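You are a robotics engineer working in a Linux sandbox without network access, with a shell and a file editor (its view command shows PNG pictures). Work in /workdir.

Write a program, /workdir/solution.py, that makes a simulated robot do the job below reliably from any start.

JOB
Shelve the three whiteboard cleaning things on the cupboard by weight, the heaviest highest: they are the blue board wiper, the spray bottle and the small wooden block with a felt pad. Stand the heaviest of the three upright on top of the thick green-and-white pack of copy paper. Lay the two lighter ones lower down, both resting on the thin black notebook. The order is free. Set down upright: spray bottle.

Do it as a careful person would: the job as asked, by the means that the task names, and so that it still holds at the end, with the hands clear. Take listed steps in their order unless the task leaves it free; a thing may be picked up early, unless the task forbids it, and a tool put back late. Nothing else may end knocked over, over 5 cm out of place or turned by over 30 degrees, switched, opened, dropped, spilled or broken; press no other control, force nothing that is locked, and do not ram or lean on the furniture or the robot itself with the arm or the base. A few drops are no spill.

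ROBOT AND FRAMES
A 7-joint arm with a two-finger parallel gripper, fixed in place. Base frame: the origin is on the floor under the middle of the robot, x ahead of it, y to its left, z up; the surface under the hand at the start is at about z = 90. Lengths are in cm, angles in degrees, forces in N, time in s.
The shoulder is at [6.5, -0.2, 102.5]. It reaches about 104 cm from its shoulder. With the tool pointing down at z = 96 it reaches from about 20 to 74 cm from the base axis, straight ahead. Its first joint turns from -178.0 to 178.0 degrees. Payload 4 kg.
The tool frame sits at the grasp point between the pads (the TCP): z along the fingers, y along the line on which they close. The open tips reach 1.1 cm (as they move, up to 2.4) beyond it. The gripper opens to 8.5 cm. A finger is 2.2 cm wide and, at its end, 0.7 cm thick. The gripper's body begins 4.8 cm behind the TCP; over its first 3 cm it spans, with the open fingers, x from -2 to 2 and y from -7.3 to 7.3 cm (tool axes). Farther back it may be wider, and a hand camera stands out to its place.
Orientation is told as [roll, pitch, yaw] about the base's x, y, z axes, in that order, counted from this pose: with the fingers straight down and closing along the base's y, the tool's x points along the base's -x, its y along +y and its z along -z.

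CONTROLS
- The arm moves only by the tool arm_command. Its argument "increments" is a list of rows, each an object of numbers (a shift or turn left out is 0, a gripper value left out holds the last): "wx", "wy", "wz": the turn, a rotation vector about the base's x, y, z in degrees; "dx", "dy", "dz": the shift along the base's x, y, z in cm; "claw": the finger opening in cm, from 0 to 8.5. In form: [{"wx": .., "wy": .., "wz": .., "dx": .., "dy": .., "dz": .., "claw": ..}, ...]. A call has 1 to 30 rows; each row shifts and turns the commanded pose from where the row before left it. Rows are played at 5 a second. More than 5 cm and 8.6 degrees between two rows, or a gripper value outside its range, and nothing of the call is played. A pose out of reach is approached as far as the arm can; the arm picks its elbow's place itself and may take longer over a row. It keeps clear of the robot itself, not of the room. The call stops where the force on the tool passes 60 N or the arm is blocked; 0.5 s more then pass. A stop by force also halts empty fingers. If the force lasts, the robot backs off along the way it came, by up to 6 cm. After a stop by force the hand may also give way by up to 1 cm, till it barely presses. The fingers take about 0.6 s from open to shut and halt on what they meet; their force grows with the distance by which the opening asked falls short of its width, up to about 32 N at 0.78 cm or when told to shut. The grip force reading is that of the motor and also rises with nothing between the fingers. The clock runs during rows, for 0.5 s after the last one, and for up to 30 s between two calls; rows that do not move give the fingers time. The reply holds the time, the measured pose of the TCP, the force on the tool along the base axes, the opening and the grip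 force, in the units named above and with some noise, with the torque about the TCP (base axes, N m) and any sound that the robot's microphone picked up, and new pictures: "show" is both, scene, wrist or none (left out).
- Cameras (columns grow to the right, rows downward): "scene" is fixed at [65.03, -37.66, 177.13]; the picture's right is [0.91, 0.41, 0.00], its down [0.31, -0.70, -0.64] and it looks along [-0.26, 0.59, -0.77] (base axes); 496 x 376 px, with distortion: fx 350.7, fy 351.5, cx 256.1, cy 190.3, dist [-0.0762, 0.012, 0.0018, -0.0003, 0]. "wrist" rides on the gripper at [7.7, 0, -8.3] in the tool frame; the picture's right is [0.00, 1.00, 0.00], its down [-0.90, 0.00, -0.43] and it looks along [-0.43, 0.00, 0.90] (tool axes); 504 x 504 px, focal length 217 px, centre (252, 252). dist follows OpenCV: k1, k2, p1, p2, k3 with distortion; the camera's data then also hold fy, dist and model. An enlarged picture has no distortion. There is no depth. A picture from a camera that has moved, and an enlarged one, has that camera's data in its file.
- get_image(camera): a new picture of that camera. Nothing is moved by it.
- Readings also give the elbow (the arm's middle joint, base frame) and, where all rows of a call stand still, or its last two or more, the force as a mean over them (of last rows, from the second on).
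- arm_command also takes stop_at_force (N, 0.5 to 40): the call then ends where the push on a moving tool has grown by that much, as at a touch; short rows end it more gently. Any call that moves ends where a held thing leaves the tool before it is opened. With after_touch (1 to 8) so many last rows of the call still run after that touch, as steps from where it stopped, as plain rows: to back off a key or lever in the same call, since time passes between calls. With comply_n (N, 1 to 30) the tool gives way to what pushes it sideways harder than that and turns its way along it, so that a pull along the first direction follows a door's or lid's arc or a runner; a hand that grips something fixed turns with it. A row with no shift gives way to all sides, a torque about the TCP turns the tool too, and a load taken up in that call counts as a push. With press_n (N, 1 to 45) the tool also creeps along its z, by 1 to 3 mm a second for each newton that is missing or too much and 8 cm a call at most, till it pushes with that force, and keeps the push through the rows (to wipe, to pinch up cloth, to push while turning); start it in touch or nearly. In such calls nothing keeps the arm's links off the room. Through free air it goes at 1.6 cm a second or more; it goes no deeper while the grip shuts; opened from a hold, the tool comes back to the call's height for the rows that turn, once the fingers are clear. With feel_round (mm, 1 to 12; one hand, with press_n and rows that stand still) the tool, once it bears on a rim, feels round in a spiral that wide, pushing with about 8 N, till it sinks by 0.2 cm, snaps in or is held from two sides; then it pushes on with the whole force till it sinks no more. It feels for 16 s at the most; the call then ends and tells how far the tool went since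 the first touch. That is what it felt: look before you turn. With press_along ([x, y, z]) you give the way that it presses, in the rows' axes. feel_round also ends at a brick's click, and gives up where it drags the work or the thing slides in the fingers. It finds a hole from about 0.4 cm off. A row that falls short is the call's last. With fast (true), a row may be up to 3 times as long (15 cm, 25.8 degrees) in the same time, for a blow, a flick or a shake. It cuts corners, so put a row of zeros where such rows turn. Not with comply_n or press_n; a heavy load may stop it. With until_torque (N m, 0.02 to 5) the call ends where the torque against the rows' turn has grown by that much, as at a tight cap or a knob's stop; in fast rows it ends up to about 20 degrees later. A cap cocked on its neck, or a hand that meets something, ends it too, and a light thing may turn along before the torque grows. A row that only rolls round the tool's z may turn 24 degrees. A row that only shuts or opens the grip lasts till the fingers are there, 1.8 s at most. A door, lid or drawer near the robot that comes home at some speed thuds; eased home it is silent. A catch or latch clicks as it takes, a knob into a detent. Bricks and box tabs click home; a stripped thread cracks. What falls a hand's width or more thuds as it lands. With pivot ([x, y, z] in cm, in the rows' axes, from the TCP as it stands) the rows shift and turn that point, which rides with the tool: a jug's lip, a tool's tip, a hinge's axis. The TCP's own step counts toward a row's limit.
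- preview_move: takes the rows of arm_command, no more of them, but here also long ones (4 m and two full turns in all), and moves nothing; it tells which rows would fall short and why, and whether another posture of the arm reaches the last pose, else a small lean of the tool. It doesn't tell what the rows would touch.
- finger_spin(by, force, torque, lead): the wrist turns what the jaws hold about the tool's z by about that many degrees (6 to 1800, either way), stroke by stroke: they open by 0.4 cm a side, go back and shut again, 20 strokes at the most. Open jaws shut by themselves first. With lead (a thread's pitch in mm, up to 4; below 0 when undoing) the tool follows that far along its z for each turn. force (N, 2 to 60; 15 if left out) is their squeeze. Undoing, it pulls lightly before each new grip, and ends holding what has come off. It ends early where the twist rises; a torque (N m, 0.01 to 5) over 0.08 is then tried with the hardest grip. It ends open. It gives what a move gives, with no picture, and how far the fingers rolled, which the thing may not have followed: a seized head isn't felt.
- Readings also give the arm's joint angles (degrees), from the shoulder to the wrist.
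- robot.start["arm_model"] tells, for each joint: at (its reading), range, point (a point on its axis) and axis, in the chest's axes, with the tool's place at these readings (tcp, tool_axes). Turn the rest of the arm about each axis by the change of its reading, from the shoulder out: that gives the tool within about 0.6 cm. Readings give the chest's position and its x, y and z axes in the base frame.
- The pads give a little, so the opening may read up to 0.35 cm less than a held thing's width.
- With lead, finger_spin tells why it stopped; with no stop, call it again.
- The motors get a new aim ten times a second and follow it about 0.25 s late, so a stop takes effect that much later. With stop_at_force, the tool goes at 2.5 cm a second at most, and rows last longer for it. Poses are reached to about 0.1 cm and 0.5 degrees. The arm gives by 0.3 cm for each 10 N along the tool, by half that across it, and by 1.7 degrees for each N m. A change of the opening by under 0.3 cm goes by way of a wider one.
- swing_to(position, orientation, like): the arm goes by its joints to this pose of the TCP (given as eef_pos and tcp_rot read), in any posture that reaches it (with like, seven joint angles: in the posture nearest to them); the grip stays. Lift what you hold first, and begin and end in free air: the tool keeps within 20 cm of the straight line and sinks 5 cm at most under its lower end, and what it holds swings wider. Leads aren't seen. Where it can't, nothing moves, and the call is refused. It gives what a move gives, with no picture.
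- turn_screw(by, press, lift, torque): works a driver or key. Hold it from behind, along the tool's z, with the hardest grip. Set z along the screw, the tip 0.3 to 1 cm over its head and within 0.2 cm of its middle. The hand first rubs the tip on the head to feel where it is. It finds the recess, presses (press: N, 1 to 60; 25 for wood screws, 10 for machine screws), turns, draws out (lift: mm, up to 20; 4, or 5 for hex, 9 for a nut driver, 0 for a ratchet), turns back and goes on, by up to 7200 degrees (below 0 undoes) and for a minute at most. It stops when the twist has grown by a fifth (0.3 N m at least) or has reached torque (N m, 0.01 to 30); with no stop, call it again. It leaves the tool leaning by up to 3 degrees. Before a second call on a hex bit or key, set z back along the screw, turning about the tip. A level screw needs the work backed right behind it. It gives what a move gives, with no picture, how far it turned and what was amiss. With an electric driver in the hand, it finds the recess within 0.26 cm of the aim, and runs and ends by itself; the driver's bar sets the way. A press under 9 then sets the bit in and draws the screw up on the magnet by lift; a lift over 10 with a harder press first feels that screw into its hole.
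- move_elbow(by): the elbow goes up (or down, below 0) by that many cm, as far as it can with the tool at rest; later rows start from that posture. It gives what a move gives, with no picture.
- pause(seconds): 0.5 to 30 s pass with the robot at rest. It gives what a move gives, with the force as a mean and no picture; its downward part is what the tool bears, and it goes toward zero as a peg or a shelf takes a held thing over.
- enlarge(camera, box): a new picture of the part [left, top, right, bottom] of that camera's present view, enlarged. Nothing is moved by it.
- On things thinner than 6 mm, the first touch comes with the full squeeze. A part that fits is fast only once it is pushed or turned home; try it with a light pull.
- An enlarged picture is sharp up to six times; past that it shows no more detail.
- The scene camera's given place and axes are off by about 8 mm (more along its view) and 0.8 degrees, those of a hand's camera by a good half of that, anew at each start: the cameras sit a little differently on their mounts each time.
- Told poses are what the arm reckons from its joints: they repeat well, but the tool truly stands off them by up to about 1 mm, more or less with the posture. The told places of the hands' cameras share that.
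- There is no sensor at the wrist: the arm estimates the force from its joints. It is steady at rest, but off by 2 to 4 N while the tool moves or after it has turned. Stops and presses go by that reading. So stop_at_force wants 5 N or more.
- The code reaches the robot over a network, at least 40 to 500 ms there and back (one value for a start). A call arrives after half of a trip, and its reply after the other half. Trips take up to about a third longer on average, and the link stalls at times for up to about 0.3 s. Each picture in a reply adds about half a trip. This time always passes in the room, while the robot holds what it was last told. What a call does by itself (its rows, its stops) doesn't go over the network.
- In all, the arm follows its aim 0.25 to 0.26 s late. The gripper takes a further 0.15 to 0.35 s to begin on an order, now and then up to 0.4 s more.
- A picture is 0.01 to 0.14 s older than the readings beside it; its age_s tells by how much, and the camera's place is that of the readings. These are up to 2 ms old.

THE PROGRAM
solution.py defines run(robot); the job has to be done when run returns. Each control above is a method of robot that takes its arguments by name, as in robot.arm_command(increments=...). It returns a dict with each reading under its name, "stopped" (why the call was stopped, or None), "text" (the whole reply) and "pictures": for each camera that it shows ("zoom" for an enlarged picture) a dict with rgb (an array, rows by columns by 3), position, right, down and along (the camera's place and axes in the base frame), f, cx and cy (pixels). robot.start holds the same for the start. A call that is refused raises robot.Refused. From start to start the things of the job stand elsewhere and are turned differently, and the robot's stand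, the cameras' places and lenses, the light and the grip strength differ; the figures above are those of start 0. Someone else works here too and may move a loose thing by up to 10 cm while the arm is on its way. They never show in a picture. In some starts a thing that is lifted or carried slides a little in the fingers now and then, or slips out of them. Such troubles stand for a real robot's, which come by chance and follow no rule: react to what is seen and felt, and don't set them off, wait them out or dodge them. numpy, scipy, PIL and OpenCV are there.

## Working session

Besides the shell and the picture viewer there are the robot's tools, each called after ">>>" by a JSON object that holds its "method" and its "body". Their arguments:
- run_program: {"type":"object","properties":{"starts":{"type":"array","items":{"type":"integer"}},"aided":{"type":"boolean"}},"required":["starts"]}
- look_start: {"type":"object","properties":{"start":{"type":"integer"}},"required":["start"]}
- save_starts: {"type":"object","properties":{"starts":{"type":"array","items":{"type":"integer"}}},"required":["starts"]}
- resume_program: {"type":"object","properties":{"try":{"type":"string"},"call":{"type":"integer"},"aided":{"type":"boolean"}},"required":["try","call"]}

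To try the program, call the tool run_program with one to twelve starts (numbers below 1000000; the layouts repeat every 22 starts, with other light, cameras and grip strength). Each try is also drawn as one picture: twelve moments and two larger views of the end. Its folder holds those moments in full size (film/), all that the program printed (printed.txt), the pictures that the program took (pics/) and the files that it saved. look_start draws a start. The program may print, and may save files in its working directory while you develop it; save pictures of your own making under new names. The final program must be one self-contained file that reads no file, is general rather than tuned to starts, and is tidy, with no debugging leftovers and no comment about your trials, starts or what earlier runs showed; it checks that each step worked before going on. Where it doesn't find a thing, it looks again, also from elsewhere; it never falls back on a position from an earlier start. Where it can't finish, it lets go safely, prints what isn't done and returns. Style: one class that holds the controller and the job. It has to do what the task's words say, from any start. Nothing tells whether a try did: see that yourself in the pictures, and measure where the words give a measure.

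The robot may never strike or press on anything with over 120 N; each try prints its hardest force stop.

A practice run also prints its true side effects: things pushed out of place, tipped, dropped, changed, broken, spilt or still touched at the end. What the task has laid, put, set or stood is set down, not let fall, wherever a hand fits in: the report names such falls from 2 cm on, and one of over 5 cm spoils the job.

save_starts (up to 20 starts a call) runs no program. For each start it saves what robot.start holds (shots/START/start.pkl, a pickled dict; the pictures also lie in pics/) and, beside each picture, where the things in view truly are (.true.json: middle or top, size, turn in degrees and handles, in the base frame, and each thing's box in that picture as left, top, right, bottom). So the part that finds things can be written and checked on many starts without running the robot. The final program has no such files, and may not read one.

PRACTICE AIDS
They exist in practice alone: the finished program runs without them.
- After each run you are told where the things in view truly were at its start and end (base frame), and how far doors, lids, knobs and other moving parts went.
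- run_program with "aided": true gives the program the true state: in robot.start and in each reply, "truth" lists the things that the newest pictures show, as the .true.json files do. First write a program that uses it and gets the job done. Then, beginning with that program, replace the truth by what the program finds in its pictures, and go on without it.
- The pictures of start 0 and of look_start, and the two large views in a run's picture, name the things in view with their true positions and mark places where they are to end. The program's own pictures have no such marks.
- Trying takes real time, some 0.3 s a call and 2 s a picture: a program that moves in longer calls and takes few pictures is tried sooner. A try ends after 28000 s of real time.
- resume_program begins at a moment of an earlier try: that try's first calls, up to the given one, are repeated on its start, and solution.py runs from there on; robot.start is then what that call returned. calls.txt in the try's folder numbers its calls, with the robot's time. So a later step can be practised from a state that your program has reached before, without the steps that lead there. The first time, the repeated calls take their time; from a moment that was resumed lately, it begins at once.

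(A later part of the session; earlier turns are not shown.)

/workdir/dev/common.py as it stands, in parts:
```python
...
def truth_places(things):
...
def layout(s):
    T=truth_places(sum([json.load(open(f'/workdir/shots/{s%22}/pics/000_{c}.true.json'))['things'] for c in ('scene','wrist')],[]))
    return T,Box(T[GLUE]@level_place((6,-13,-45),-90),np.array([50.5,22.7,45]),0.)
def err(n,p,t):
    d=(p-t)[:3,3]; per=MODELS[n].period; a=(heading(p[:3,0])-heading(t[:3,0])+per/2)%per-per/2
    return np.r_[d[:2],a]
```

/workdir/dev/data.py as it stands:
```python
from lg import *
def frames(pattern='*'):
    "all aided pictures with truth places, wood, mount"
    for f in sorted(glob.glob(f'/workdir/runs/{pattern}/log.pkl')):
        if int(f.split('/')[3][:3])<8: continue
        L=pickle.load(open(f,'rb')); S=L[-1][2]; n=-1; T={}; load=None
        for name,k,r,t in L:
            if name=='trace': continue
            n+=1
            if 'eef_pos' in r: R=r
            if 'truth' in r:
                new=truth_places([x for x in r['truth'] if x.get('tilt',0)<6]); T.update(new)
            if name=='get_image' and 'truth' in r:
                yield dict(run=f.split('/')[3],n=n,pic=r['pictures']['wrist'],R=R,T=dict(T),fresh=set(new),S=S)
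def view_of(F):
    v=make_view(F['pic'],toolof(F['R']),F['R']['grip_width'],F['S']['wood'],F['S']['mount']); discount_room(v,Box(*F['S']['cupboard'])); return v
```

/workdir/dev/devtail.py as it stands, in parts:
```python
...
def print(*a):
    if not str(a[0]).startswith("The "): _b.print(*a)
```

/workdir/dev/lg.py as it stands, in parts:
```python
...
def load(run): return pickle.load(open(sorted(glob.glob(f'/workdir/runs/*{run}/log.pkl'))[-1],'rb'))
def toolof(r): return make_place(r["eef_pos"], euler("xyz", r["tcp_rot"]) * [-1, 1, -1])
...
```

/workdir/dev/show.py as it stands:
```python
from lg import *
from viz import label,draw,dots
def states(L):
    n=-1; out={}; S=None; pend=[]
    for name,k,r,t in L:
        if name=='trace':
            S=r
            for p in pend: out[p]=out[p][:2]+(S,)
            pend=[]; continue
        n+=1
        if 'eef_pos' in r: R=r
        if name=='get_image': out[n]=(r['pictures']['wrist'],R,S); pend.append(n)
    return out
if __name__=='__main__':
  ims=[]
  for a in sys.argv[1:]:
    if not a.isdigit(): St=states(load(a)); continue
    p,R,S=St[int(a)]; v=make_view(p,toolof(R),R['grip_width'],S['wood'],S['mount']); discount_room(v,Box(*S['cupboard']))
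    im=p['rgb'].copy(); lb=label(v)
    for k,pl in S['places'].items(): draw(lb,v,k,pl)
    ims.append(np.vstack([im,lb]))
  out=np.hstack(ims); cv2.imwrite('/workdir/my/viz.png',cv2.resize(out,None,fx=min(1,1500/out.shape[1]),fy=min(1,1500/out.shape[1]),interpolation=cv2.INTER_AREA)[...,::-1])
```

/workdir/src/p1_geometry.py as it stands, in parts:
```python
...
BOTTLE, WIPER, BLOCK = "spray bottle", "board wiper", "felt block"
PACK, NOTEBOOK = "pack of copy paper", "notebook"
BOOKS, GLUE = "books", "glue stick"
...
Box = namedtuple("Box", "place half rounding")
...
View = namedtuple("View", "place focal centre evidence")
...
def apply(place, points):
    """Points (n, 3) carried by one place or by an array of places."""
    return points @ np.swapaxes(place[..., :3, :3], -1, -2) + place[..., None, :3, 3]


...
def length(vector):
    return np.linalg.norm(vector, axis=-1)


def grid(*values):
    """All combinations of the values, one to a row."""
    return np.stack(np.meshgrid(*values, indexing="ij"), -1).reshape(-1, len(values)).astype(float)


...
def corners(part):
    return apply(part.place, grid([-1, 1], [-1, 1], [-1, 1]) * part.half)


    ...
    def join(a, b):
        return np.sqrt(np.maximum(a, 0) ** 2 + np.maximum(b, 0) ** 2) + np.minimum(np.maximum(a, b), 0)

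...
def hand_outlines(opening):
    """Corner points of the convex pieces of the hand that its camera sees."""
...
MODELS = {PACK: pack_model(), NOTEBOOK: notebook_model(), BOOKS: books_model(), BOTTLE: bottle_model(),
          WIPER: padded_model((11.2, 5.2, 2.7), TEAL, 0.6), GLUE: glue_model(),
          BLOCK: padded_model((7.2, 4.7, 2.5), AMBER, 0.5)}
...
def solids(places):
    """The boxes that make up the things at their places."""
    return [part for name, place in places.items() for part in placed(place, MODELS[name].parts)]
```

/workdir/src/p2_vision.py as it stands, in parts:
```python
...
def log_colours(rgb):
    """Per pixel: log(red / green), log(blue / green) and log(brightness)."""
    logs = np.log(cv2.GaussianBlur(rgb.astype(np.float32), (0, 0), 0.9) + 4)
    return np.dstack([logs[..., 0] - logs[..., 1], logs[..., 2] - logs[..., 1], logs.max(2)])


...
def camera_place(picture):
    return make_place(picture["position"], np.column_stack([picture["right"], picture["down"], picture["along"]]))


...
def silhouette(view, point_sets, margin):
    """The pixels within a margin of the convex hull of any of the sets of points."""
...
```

View /workdir/my/viz.png

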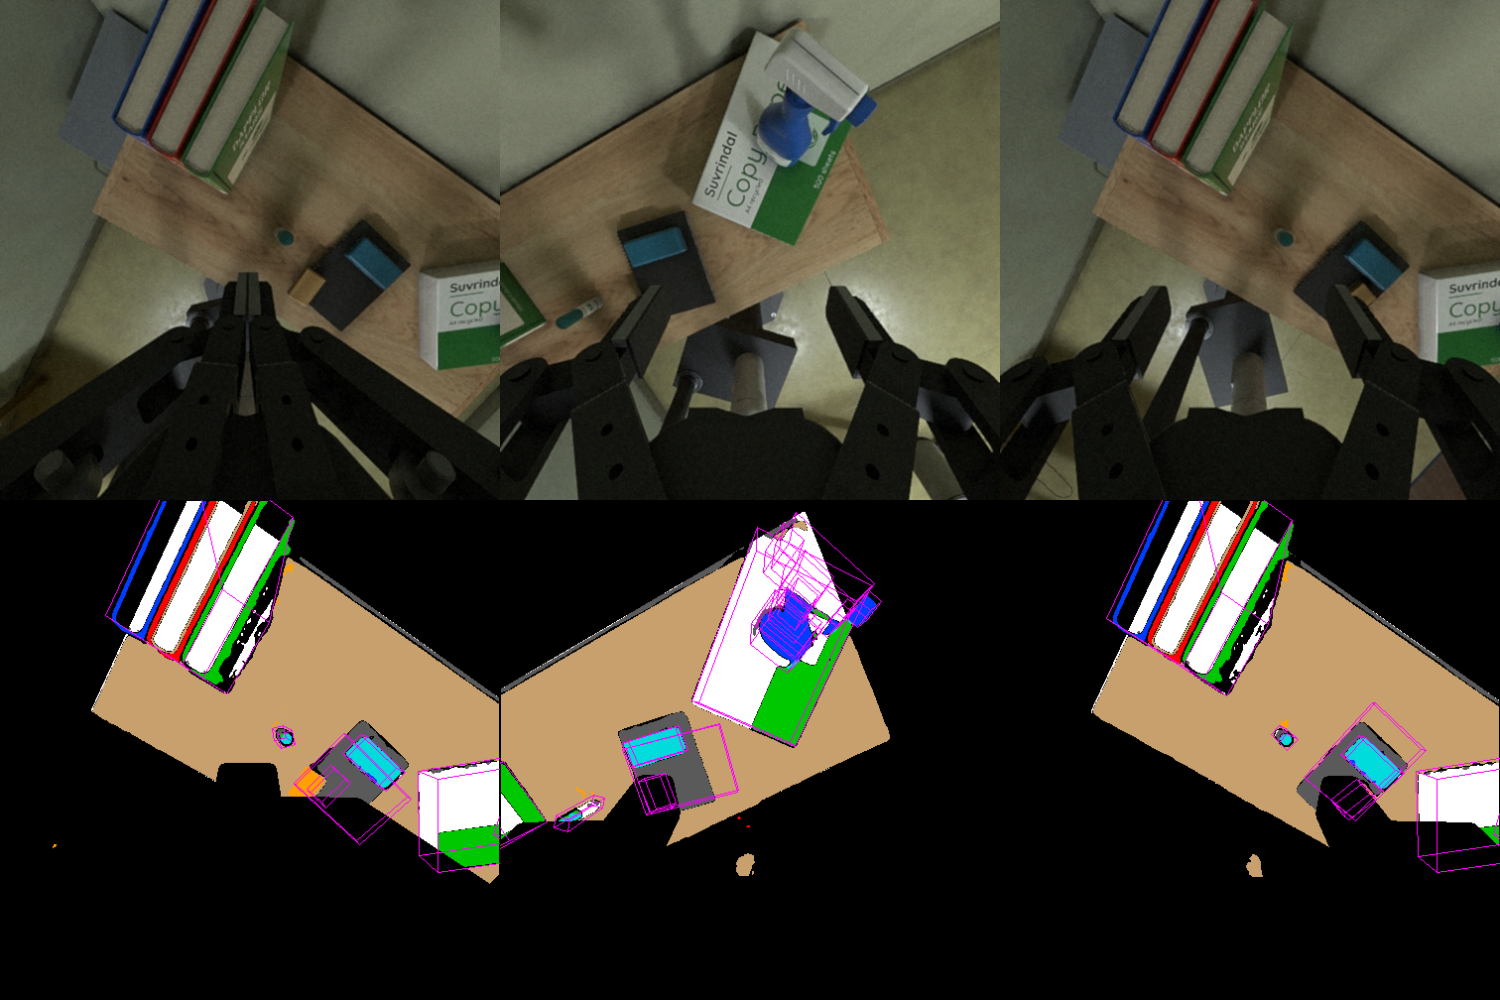

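```bash
cd /workdir/dev && cat > drift.py <<'E'
from lg import *
for f in sorted(sum([glob.glob(f'/workdir/runs/{a}*/log.pkl') for a in sys.argv[1:]],[])):
    L=pickle.load(open(f,'rb')); s=int(f.split('start')[1].split('/')[0]); T,cup=layout(s); n=-1; worst={}; seq={}
    for name,k,r,t in L:
        if name=='trace':
            for o in (NOTEBOOK,PACK,BOOKS,GLUE):
                if o in r['places']:
                    e=err(o,r['places'][o],T[o]); d=length(e[:2])+abs(np.radians(e[2]))*length(MODELS[o].hull.half[:2]); seq.setdefault(o,{})[n]=d
                    if d>worst.get(o,(0,))[0]: worst[o]=(d,n)
            continue
        n+=1
        if 'truth' in r: T.update({a:b for a,b in truth_places(r['truth']).items() if a!=BOOKS})
    print(f.split('/')[3],' '.join('%s %.1f@%d'%(o[:4],*v) for o,v in worst.items()))
    if worst[NOTEBOOK][0]>2: print('    ',' '.join('%d:%.1f'%kv for kv in list(seq[NOTEBOOK].items())[::2]))
E
python3 drift.py 011 013
```

```text
011_start1 pack 0.7@34 note 0.5@103 book 0.7@107 glue 0.3@107
011_start11 pack 1.1@30 note 0.7@113 book 0.8@89 glue 0.3@131
011_start15 pack 0.7@92 note 0.9@66 book 0.7@10 glue 0.2@13
011_start19 pack 0.5@10 note 0.7@97 book 0.7@17 glue 0.6@101
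011_start5 pack 0.8@135 note 1.0@85 glue 0.4@94 book 1.8@47
011_start62 pack 1.8@32 note 0.7@124 book 0.6@124 glue 0.7@96
011_start7 pack 0.8@10 note 0.9@66 book 3.7@27 glue 0.5@49
011_start8 pack 2.1@107 note 1.0@96 book 0.6@107 glue 0.4@21
013_start10 pack 0.7@64 note 0.8@67 book 0.7@43 glue 0.5@99
013_start12 pack 0.7@122 note 1.1@92 book 1.0@47 glue 0.3@72
013_start13 pack 2.5@29 note 0.7@77 book 0.2@110 glue 0.3@77
013_start14 pack 0.9@34 note 0.9@137 book 0.7@95 glue 0.4@125
013_start16 pack 0.7@33 note 0.6@113 book 0.7@10 glue 0.3@127
013_start17 pack 0.5@10 note 0.7@62 book 0.7@10 glue 0.3@75
013_start20 pack 1.4@57 note 0.8@164 book 0.6@13 glue 0.5@234
013_start21 pack 0.7@39 note 0.6@70 book 0.7@103 glue 0.8@23
013_start4 pack 0.6@160 note 23.5@160 book 1.5@23 glue 0.4@240
     10:0.4 15:0.4 19:0.4 23:0.4 27:0.4 34:1.0 39:0.7 44:0.6 48:0.4 52:0.4 56:0.4 61:0.6 65:0.7 70:0.7 75:0.5 79:0.7 83:0.7 88:0.6 92:0.5 96:0.5 100:0.5 108:0.5 112:0.7 116:0.4 120:0.4 125:9.6 130:18.0 135:15.9 139:23.4 143:23.3 148:23.4 152:23.3 157:21.4 162:22.3 166:16.3 170:10.8 175:6.6 179:5.4 184:0.5 189:0.2 193:0.6 197:0.7 201:2.5 205:2.3 209:1.8 214:0.8 218:1.0 222:3.9 226:3.9 233:4.8 238:4.6 242:4.6 246:4.6 250:0.3 254:0.3
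013_start9 pack 2.1@95 note 1.8@79 book 0.7@13 glue 0.2@95
```

```bash
cd /workdir/dev && python3 lg.py 013_start4 98 131 -v | grep -v get_image | cut -c1-200; python3 show.py 013_start4 105 108 123 125
```

```text
98 arm_c 7  t204 [ 33.1  25.3  97.1 173.9  -0.2  -0.2] w 5.22 fz -1.3 
   release board wiper [ 40.1  30.8  93.7 125.    0.   -0. ] [ 7.2  5.2 -0.3]
99 arm_c 14  t207 [ 39.9  30.9  97.  125.2  -0.2  -0. ] w 5.22 fz 0.7 
       note 0.54>0.50(0.4) 0.8;
101 arm_c 19 G t211 [ 40.   30.8  93.6 125.2  -0.2  -0.1] w 5.22 fz -0.4 stopped in row 17: the force on the tool changed by as much 
102 arm_c 5 G t212 [ 40.   30.9  93.6 125.2  -0.2  -0.1] w 5.22 fz 0.7 stopped in row 3: the force on the tool changed by as much a
103 arm_c 2 claw t214 [ 40.   30.9  93.6 125.2  -0.3  -0.1] w 7.22 fz 0.7 
104 arm_c 11  t217 [ 39.9  30.9 103.6 125.2  -0.3  -0.1] w 7.22 fz -0.5 
       note 0.82>0.83(0.6) 0.4; boar 0.82>0.82(1.0) 0.2;
   grip felt block [15.9 31.9 92.6 46.5  0.  10. ] [8.5 4.7 6.3]
106 arm_c 2 claw t222 [ 39.9  30.9 103.5 125.2  -0.2  -0.1] w 8.47 fz -0.2 
107 arm_c 9  t224 [ 27.3  30.8 103.   85.5   0.2   5.2] w 8.47 fz 0.7 
       note 0.91>0.93(0.6) 0.3; boar 0.76>0.77(1.0) 0.1; glue 0.51>0.55(1.0) 0.1; felt -0.20>-0.16(1.0) 0.3;
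109 arm_c 9  t228 [ 14.6  30.6 102.5  46.4   0.4  10.1] w 8.47 fz -0.1 
       note 0.96>0.97(0.7) 0.4; glue 0.64>0.71(1.0) 0.2; felt 0.57>0.65(1.0) 0.6;
111 arm_c 6 G t230 [ 15.2  30.9 100.   46.5   0.4  10. ] w 8.47 fz 0.6 
       note 0.98>0.98(0.6) 0.4; glue 0.54>0.57(0.7) 0.1; felt 0.53>0.54(1.0) 0.5;
113 arm_c 6 G t232 [15.6 31.3 97.5 47.5  0.4  9.9] w 8.47 fz 0.8 
       note 0.96>0.94(0.5) 0.5; glue 0.42>0.49(0.5) 0.1; felt 0.41>0.42(1.0) 0.5;
115 arm_c 6 G t234 [15.9 31.6 95.1 47.4  0.4  9.9] w 8.47 fz 0.7 
       note 0.98>0.94(0.4) 0.5; felt 0.18>0.22(1.0) 1.2;
117 arm_c 6 G t237 [16.4 32.2 92.6 47.4  0.4  9.9] w 8.47 fz -0.4 
       felt -0.12>-0.10(1.0) 0.7;
119 arm_c 2 claw t239 [16.4 32.2 92.6 47.4  0.5 10. ] w 4.74 fz 0.1 
120 arm_c 7  t241 [16.4 32.3 96.1 47.4  0.4 10. ] w 4.74 fz -1.7 
   release felt block [33.5 24.1 93.9 34.1  0.  10. ] [ 6.7  4.7 -0.3]
121 arm_c 10  t245 [24.6 30.  97.1 50.9  0.2 10.1] w 0.0 fz -0.4 stopped in row 10: the held thing left the tool; the command
122 arm_c 11  t248 [ 23.6  28.5 106.9  50.9   0.2  10.2] w 0.0 fz -1.7 
       note 0.92>0.93(0.7) 0.3; boar 0.77>0.78(1.0) 0.2; glue 0.67>0.69(1.0) 0.1;
124 arm_c 10  t251 [ 16.   39.8 125.   75.9   0.1   8.1] w 0.0 fz -1.2 
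       pack 0.88>0.87(0.6) 0.5; note 0.65>0.87(0.6) 4.6; book 0.40>0.42(0.7) 0.2; boar 0.76>0.76(1.0) 0.2; glue 0.15>0.15(1.0) 0.1;
126 arm_c 2 claw t254 [ 16.   39.8 125.   75.9   0.1   8.1] w 8.51 fz -0.9 
127 arm_c 7  t256 [ 30.4  33.  124.9  53.7   0.1   8. ] w 8.51 fz -0.7 
       pack 0.88>0.90(0.7) 0.4; note 0.43>0.36(0.7) 3.5; book 0.65>0.68(0.6) 0.5; boar 0.89>0.89(1.0) 0.1; glue 0.23>0.25(1.0) 0.2;
129 arm_c 9  t260 [ 43.9  15.9 125.   22.8   0.3   8.1] w 8.51 fz -1.3 
       pack 0.93>0.93(0.7) 0.1; note 0.37>0.38(0.7) 3.0; spra 0.52>0.53(0.7) 0.3; boar 0.91>0.91(1.0) 0.1; glue 0.34>0.34(1.0) 0.1;
   find felt block (array([21.76, 30.99, 90.  ]), np.float64(1.0), array([-0.04,  0.19,  1.69]))
   grip felt block [ 21.1  30.5  93.1  50.7 -10.   10. ] [8.5 4.7 4.4]
131 arm_c 2 claw t273 [ 43.9  15.9 125.   22.9   0.2   8.1] w 8.51 fz 0.1 
```

View /workdir/my/viz.png

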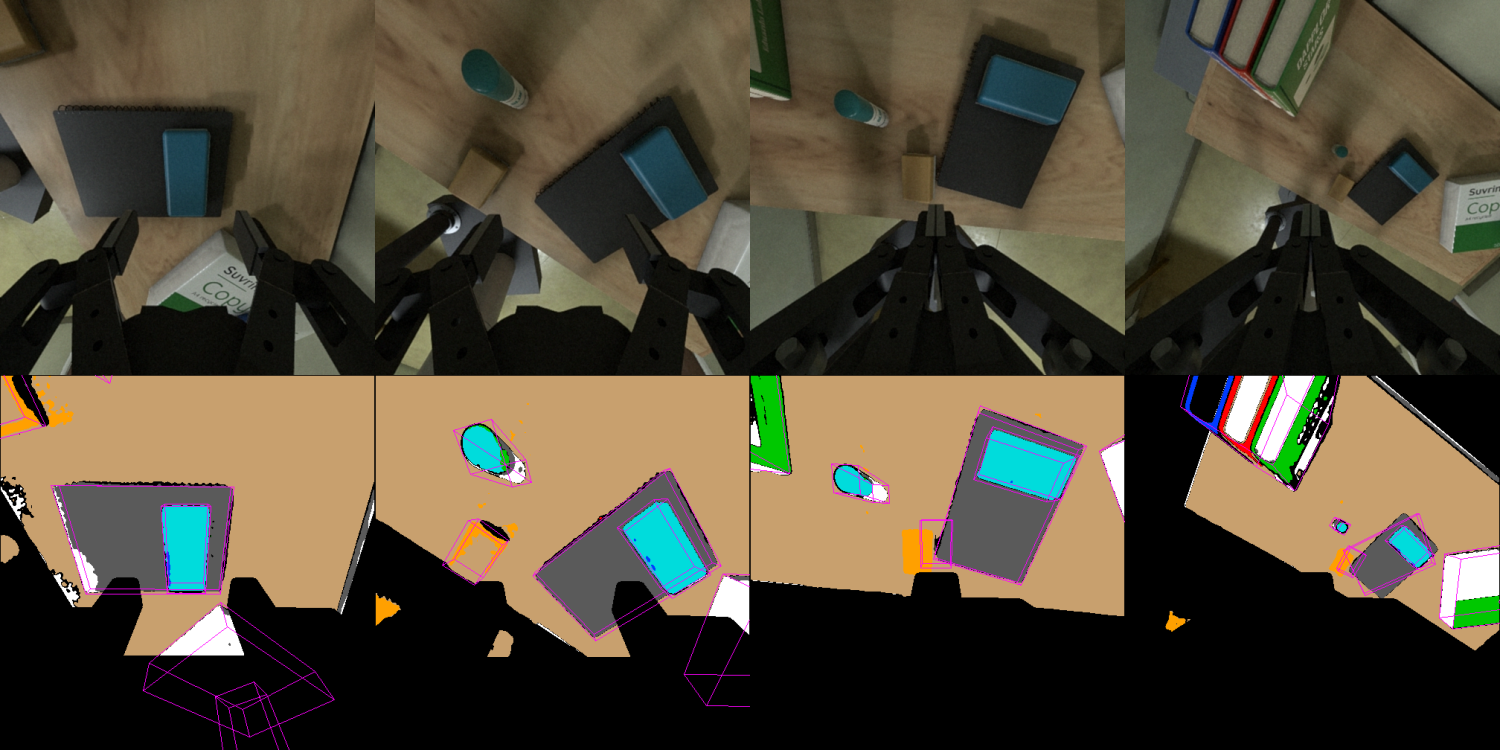

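```bash
cd /workdir/dev && cp -r ../src ../src_bak013 && python3 lg.py 013_start20 118 215 -v | grep -v get_image | sed -E 's/(pack|note|book|spra|boar|glue) [-0-9.>()]+ [0-9.]+;//g' | cut -c1-140; python3 show.py 013_start20 133 141 162 189; cat conf.py
```

```text
118 arm_c 19 G t245 [ 33.5  37.1  94.3 133.9   0.    9.2] w 5.21 fz 2.2 stopped in row 15: the force on the tool changed by as much 
119 arm_c 7 G t246 [ 33.4  37.2  94.2 133.9  -0.1   9.7] w 5.21 fz -0.8 stopped in row 3: the force on the tool changed by as much a
120 arm_c 2 claw t248 [ 33.5  37.1  94.3 133.9   0.4   9.9] w 7.29 fz -0.6 
121 arm_c 11  t250 [ 34.7  35.9 104.2 133.9   0.4   9.9] w 7.29 fz 0.0 
          felt 0.55>0.58(0.9) 0.6;
   grip felt block [16.8 44.5 92.5 89.8  0.  -0. ] [8.5 4.7 6.3]
123 arm_c 2 claw t256 [ 34.7  35.9 104.2 133.8   0.2  10.3] w 8.53 fz 0.0 
124 arm_c 11  t259 [ 16.9  44.6 102.5  90.2   0.4   0.4] w 8.53 fz -1.9 
          felt 0.36>0.36(1.0) 0.1;
126 arm_c 5 G t262 [ 16.9  44.5 100.   90.2   0.5   0.4] w 8.53 fz 1.2 
         felt 0.20>0.22(1.0) 0.3;
128 arm_c 5 G t264 [16.9 44.6 97.6 90.2  0.5  0.4] w 8.53 fz -1.9 
        felt -0.00>0.02(1.0) 0.3;
130 arm_c 6 G t266 [16.8 44.7 95.  89.2  0.5  0.5] w 8.53 fz 2.3 
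        felt -0.25>-0.23(1.0) 0.8;
132 arm_c 6 G t268 [16.9 44.7 92.5 89.2  0.5  0.5] w 8.53 fz -0.8 
       felt -0.48>-0.26(1.0) 2.9;
   find felt block None
134 arm_c 11  t272 [ 16.8  44.7 102.5  89.2   0.5   0.5] w 8.53 fz -0.8 
        
136 arm_c 10  t275 [ 16.7  42.6 126.   76.2   0.4  15.3] w 8.53 fz -0.6 
           
138 arm_c 8  t278 [ 32.5  35.1 126.   53.6   0.3  15.3] w 8.53 fz -1.5 
           
140 arm_c 9  t282 [ 45.4  19.5 126.   27.    0.5  15.2] w 8.53 fz -0.3 
           
   find felt block None
142 arm_c 3  t291 [ 44.9  19.3 128.   27.    0.4  15.3] w 8.53 fz -1.4 
           
144 arm_c 4  t294 [ 51.6  15.1 128.   18.7   0.3  24. ] w 8.53 fz -0.7 
          
146 arm_c 9  t298 [ 40.   34.  128.   45.5  -0.1  24.2] w 8.53 fz -0.7 
            
148 arm_c 8  t301 [ 23.5  44.7 128.   69.1   0.1  24.3] w 8.53 fz 0.0 
           
   find felt block (array([16.96, 44.75, 90.  ]), np.float64(1.0), array([ 0.26,  0.35, -2.48]))
   grip felt block [17.  44.8 92.5 87.5  0.  -0. ] [8.5 4.7 6.3]
150 arm_c 2 claw t314 [ 23.5  44.6 128.   69.1   0.1  24.3] w 8.53 fz -0.4 
151 arm_c 6  t316 [ 20.3  44.6 115.2  78.2   0.4  12.5] w 8.53 fz 0.3 
          felt 0.49>0.49(1.0) 0.3;
153 arm_c 6  t318 [ 17.1  44.7 102.6  87.7   0.3   0.3] w 8.53 fz 0.3 
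          felt 0.22>0.24(1.0) 0.4;
155 arm_c 6 G t321 [16.9 44.4 99.9 88.7  0.3  0.2] w 8.53 fz 0.1 
         felt 0.19>0.20(1.0) 0.3;
157 arm_c 6 G t323 [17.  44.5 97.5 89.2  0.3  0.2] w 8.53 fz 0.3 
        felt 0.01>0.04(1.0) 0.4;
159 arm_c 6 G t326 [17.  44.4 95.  90.2  0.3  0.3] w 8.53 fz 1.7 
        felt -0.27>-0.25(1.0) 0.6;
161 arm_c 6 G t328 [17.  44.2 92.4 93.   0.4  0.1] w 8.53 fz -1.4 
       felt -0.42>-0.16(1.0) 6.7;
   find felt block None
163 arm_c 11  t331 [ 17.   44.2 102.4  93.    0.3   0.2] w 8.53 fz -1.7 
         
165 arm_c 10  t335 [ 16.   39.6 124.9  76.1   0.3   8.3] w 8.53 fz -2.2 
         
167 arm_c 6  t337 [ 27.8  34.7 124.9  58.    0.2   8.3] w 8.53 fz -1.5 
          
169 arm_c 8  t340 [ 41.1  21.3 124.8  31.8   0.4   8.4] w 8.53 fz -1.3 
           
   find felt block None
171 arm_c 4  t350 [ 40.7  21.1 127.9  31.7   0.3   8.5] w 8.53 fz -1.8 
           
173 arm_c 3  t353 [ 45.6  19.5 125.9  26.5   0.3  15.1] w 8.53 fz -2.8 
           
175 arm_c 9  t356 [ 32.6  35.  126.   53.3   0.2  15.4] w 8.53 fz -0.5 
           
177 arm_c 8  t360 [ 16.7  42.6 125.9  76.3   0.2  15.4] w 8.53 fz -0.2 
           
   find felt block (array([16.88, 44.67, 90.  ]), np.float64(1.0), array([ 0.18,  0.27, -0.89]))
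   grip felt block [16.9 44.7 92.5 89.1  0.  -0. ] [8.5 4.7 6.3]
179 arm_c 2 claw t374 [ 16.8  42.6 125.9  76.2   0.3  15.4] w 8.53 fz -1.3 
180 arm_c 10  t376 [ 17.   44.7 102.4  89.2   0.3   0.1] w 8.53 fz -2.7 
          felt 0.25>0.27(1.0) 0.3;
182 arm_c 6 G t379 [17.  44.4 99.9 89.2  0.3  0.1] w 8.53 fz 0.5 
         felt 0.18>0.19(1.0) 0.2;
184 arm_c 6 G t381 [17.  44.2 97.4 89.7  0.3 -0. ] w 8.53 fz -0.5 
        felt 0.02>0.03(1.0) 0.1;
186 arm_c 6 G t383 [17.1 44.2 94.9 90.2  0.3  0.1] w 8.53 fz 0.7 
       felt -0.28>-0.27(1.0) 0.2;
188 arm_c 6 G t386 [17.  44.2 92.4 90.7  0.4  0.1] w 8.53 fz 0.9 
       felt -0.45>-0.15(1.0) 7.1;
   find felt block None
190 arm_c 11  t389 [ 17.1  44.2 102.4  90.7   0.3   0.3] w 8.53 fz -0.9 
         
192 arm_c 6  t391 [ 20.3  44.3 115.1  79.9   0.1  12.5] w 8.53 fz -0.2 
         
194 arm_c 6  t394 [ 23.6  44.6 127.9  68.9   0.4  24.3] w 8.53 fz 0.8 
           
196 arm_c 8  t398 [ 40.1  33.8 127.8  45.3   0.5  24.3] w 8.53 fz 0.4 
            
198 arm_c 9  t401 [ 51.7  15.  127.8  18.6   0.3  24.3] w 8.53 fz 0.8 
          
   find felt block (array([16.99, 44.72, 90.  ]), np.float64(1.0), array([ 0.29,  0.32, -3.49]))
   grip felt block [17.  44.7 92.5 86.5  0.  -0. ] [8.5 4.7 6.3]
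200 arm_c 2 claw t413 [ 51.7  15.1 127.8  18.6   0.2  24.3] w 8.53 fz 0.4 
201 arm_c 7  t415 [ 40.1  24.9 119.3  41.4  -0.1  16.3] w 8.53 fz -0.8 
            felt 0.49>0.50(1.0) 0.5;
203 arm_c 7  t418 [ 28.6  34.7 110.9  63.9   0.3   8.3] w 8.53 fz -0.7 
          felt 0.51>0.54(1.0) 0.5;
205 arm_c 7  t421 [ 17.   44.6 102.3  86.4   0.3   0.2] w 8.53 fz -1.6 
          felt 0.24>0.25(1.0) 0.4;
207 arm_c 6 G t424 [17.1 44.6 99.9 89.8  0.4  0.1] w 8.53 fz 1.3 
         felt 0.13>0.13(1.0) 0.3;
209 arm_c 6 G t426 [17.1 44.6 97.3 90.3  0.3  0.1] w 8.53 fz 0.4 
        felt -0.00>0.02(1.0) 0.7;
211 arm_c 6 G t428 [17.1 44.6 94.8 90.3  0.3  0.2] w 8.53 fz 0.2 
        felt -0.31>-0.15(1.0) 4.9;
213 arm_c 6 G t430 [17.1 44.1 92.3 91.9  0.4  0.1] w 8.53 fz 0.2 
       felt -0.47>-0.25(1.0) 5.3;
215 arm_c 2 claw t433 [17.1 44.1 92.3 92.3  0.4  0.1] w 4.72 fz 0.1 
from data import *
cv2.setNumThreads(1)
def one(F):
    v=view_of(F); out=[]
    for n,P in F['T'].items():
        if n not in F['fresh'] or P[2,3]>95.3 or (F['R']['grip_force']>8 and n in SHELF and length(P[:2,3]-F['R']['eef_pos'][:2])<5): continue
        M=MODELS[n]; oth=[b for k,p in F['T'].items() if k!=n for b in placed(p,MODELS[k].parts)]
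        a=agreement(M,P,[v],oth)
        if a.seen<IN_VIEW: continue
        p=refine(M,P,[v],oth); b=agreement(M,p,[v],oth); out.append((n,F['run'],F['n'],a.mean,b.mean,a.seen,moved_by(n,P,p),*(np.linalg.inv(P)@p)[:2,3]))
    return out
if __name__=='__main__':
    from multiprocessing import Pool
    with Pool(2) as p: R=sum(p.imap(one,frames(*sys.argv[1:])),[])
    for n in MODELS:
        r=[x for x in R if x[0]==n]; A=np.array([x[3:] for x in r])
        print(n,len(r),'true',np.percentile(A[:,0],[0,2,10,50]),'gain',np.percentile(A[:,1]-A[:,0],[50,90,100]),'move',np.percentile(A[:,3],[50,90,98,100]),'bias',np.median(A[:,4:],0))
        for x in [x for x in r if x[4]<-0.15 or (x[6]>1.2 and x[4]>x[3]+0.2)][:5]: print('    ',x[1:3],np.round(x[3:],2))
```

View /workdir/my/viz.png

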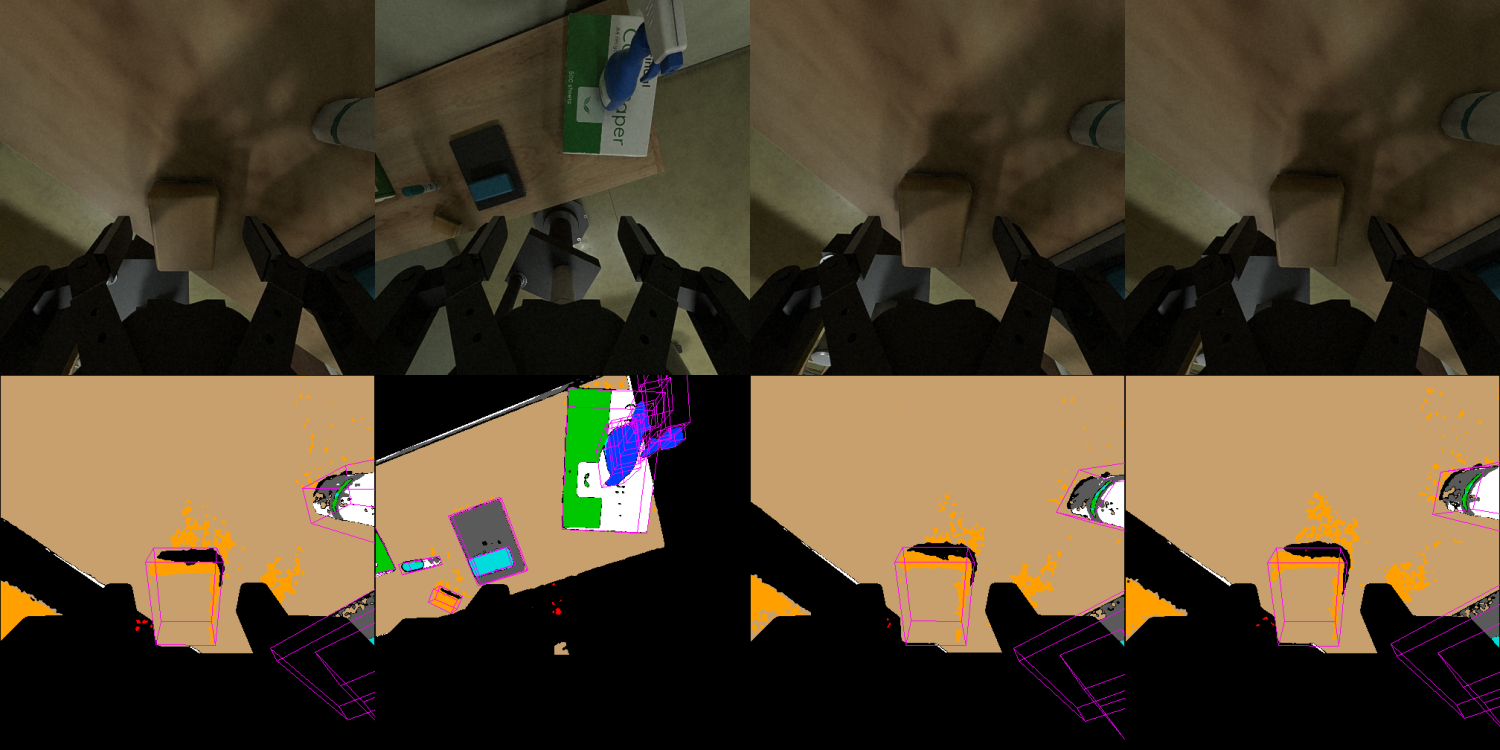

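```bash
cd /workdir/dev && cat data.py; ls ../runs | tr '\n' ' '; ls *.py
```

```text
from lg import *
def frames(pattern='*'):
    "all aided pictures with truth places, wood, mount"
    for f in sorted(glob.glob(f'/workdir/runs/{pattern}/log.pkl')):
        if int(f.split('/')[3][:3])<8: continue
        L=pickle.load(open(f,'rb')); S=L[-1][2]; n=-1; T={}; load=None
        for name,k,r,t in L:
            if name=='trace': continue
            n+=1
            if 'eef_pos' in r: R=r
            if 'truth' in r:
                new=truth_places([x for x in r['truth'] if x.get('tilt',0)<6]); T.update(new)
            if name=='get_image' and 'truth' in r:
                yield dict(run=f.split('/')[3],n=n,pic=r['pictures']['wrist'],R=R,T=dict(T),fresh=set(new),S=S)
def view_of(F):
    v=make_view(F['pic'],toolof(F['R']),F['R']['grip_width'],F['S']['wood'],F['S']['mount']); discount_room(v,Box(*F['S']['cupboard'])); return v
003_start18 004_start18 005_start18 006_start18 006_start40 006_start62 007_start0 007_start1 007_start10 007_start11 007_start12 007_start13 007_start18 007_start2 007_start3 007_start5 007_start6 007_start8 008_start18 009_start0 009_start1 009_start2 009_start3 009_start5 009_start6 010_start5 011_start1 011_start11 011_start15 011_start19 011_start5 011_start62 011_start7 011_start8 012_start12 012_start13 012_start14 012_start3 012_start5 012_start8 013_start10 013_start12 013_start13 013_start14 013_start16 013_start17 013_start20 013_start21 013_start4 013_start9 audit.py
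base.py
blk.py
blk2.py
build.py
calib.py
colstat.py
colstat2.py
common.py
conf.py
data.py
devtail.py
drift.py
ed.py
expo.py
faces.py
inhand.py
lg.py
rect.py
seat.py
show.py
tp.py
tv.py
viz.py
viz2.py
x_slip.py
x_tip.py
```

```bash
cd /workdir/dev && cat > hue.py <<'E'
from data import *
import matplotlib
E
python3 -c "import matplotlib" 2>&1 | tail -1; cat > hue.py <<'E'
from data import *
rows=[]
for F in frames():
    if BLOCK not in F['fresh'] or F['T'][BLOCK][2,3]>90.3: continue
    v=View(camera_place(F['pic'])@F['S']['mount'],F['pic']['f'],np.array([F['pic']['cx'],F['pic']['cy']])-.5,np.ones((1,504,504),np.float32))
    hand=silhouette(v,[apply(toolof(F['R']),p) for p in hand_outlines(F['R']['grip_width'])],6)
    oth=silhouette(v,map(corners,solids({k:p for k,p in F['T'].items() if k!=BLOCK})),4)
    P=F['T'][BLOCK]; top=silhouette(v,[apply(P,grid([-2.9,2.9],[-1.7,1.7],[2.5]))],1)&~hand&~oth
    ring=silhouette(v,[apply(P,grid([-7,7],[-6,6],[0,2.5]))],1)&~silhouette(v,[apply(P,grid([-4.4,4.4],[-3.2,3.2],[0,2.5]))],1)&~hand&~oth&silhouette(v,[corners(Box(*F['S']['cupboard']))[1::2]],1)
    if top.sum()<150 or ring.sum()<200: continue
    c=log_colours(F['pic']['rgb'])-F['S']['wood']
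    rows.append((F['run'],F['n'],length(v.place[:3,3]-P[:3,3]),np.median(c[top],0),np.median(c[ring],0),F['S']['wood']))
pickle.dump(rows,open('hue.pkl','wb'))
im=np.full((900,1500,3),255,np.uint8); runs=sorted({r[0] for r in rows if sum(q[0]==r[0] for q in rows)>8})[-20:]
for i,run in enumerate(runs):
    o=np.array([300*(i%5)+150,225*(i//5)+60]); cv2.putText(im,run,(o[0]-140,o[1]-45),0,.45,(0,0,0)); cv2.line(im,o-[100,0],o+[100,0],(200,)*3); cv2.line(im,o-[0,40],o+[0,150],(200,)*3)
    for r in rows:
        if r[0]==run:
            for c,col in((r[3],(0,0,255) if r[2]<18 else (0,160,255)),(r[4],(255,0,0) if r[2]<18 else (200,200,0))): cv2.circle(im,(o+c[:2]*[600,-600]).astype(int),2,col,-1)
            w=r[5]
    cv2.line(im,o,(o-w[:2]*[150,-150]).astype(int),(0,160,0))
cv2.imwrite('/workdir/my/viz.png',im)
E
time python3 hue.py
```

```text
ModuleNotFoundError: No module named 'matplotlib'Traceback (most recent call last):
  File "/workdir/dev/hue.py", line 5, in <module>
    v=View(camera_place(F['pic'])@F['S']['mount'],F['pic']['f'],np.array([F['pic']['cx'],F['pic']['cy']])-.5,np.ones((1,504,504),np.float32))
           ~~~~~~~~~~~~~~~~~~~~~~^~~~~~~~~~~~~~~~
ValueError: matmul: Input operand 1 does not have enough dimensions (has 0, gufunc core with signature (n?,k),(k,m?)->(n?,m?) requires 1)

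real	0m14.070s
user	0m12.722s
sys	0m0.611s
```

View /workdir/my/viz.png

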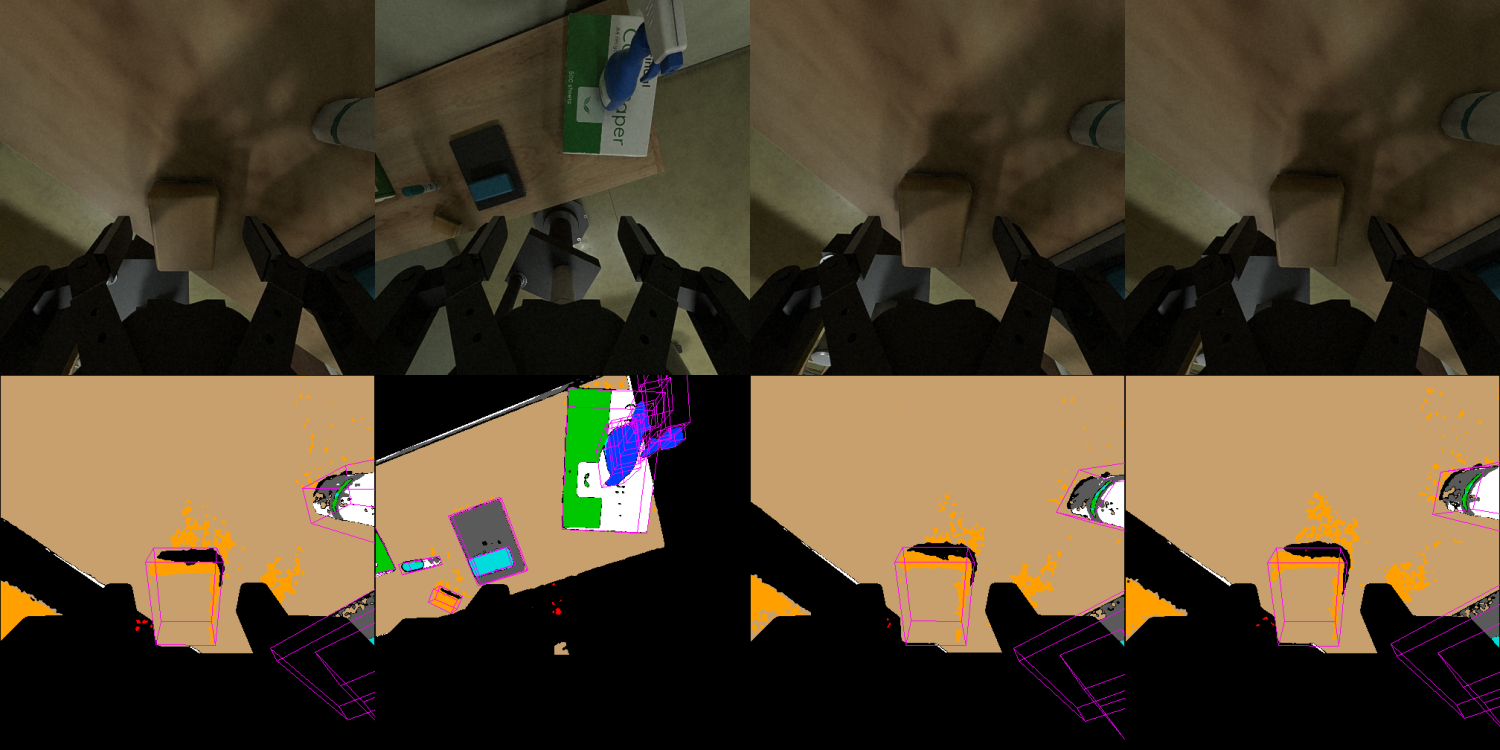

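```bash
cd /workdir/dev && sed -i 's/^        for name,k,r,t in L:/        if S["mount"] is None: continue\n        for name,k,r,t in L:/' data.py && time python3 hue.py
```

```text
real	0m22.820s
user	0m21.755s
sys	0m0.996s
```

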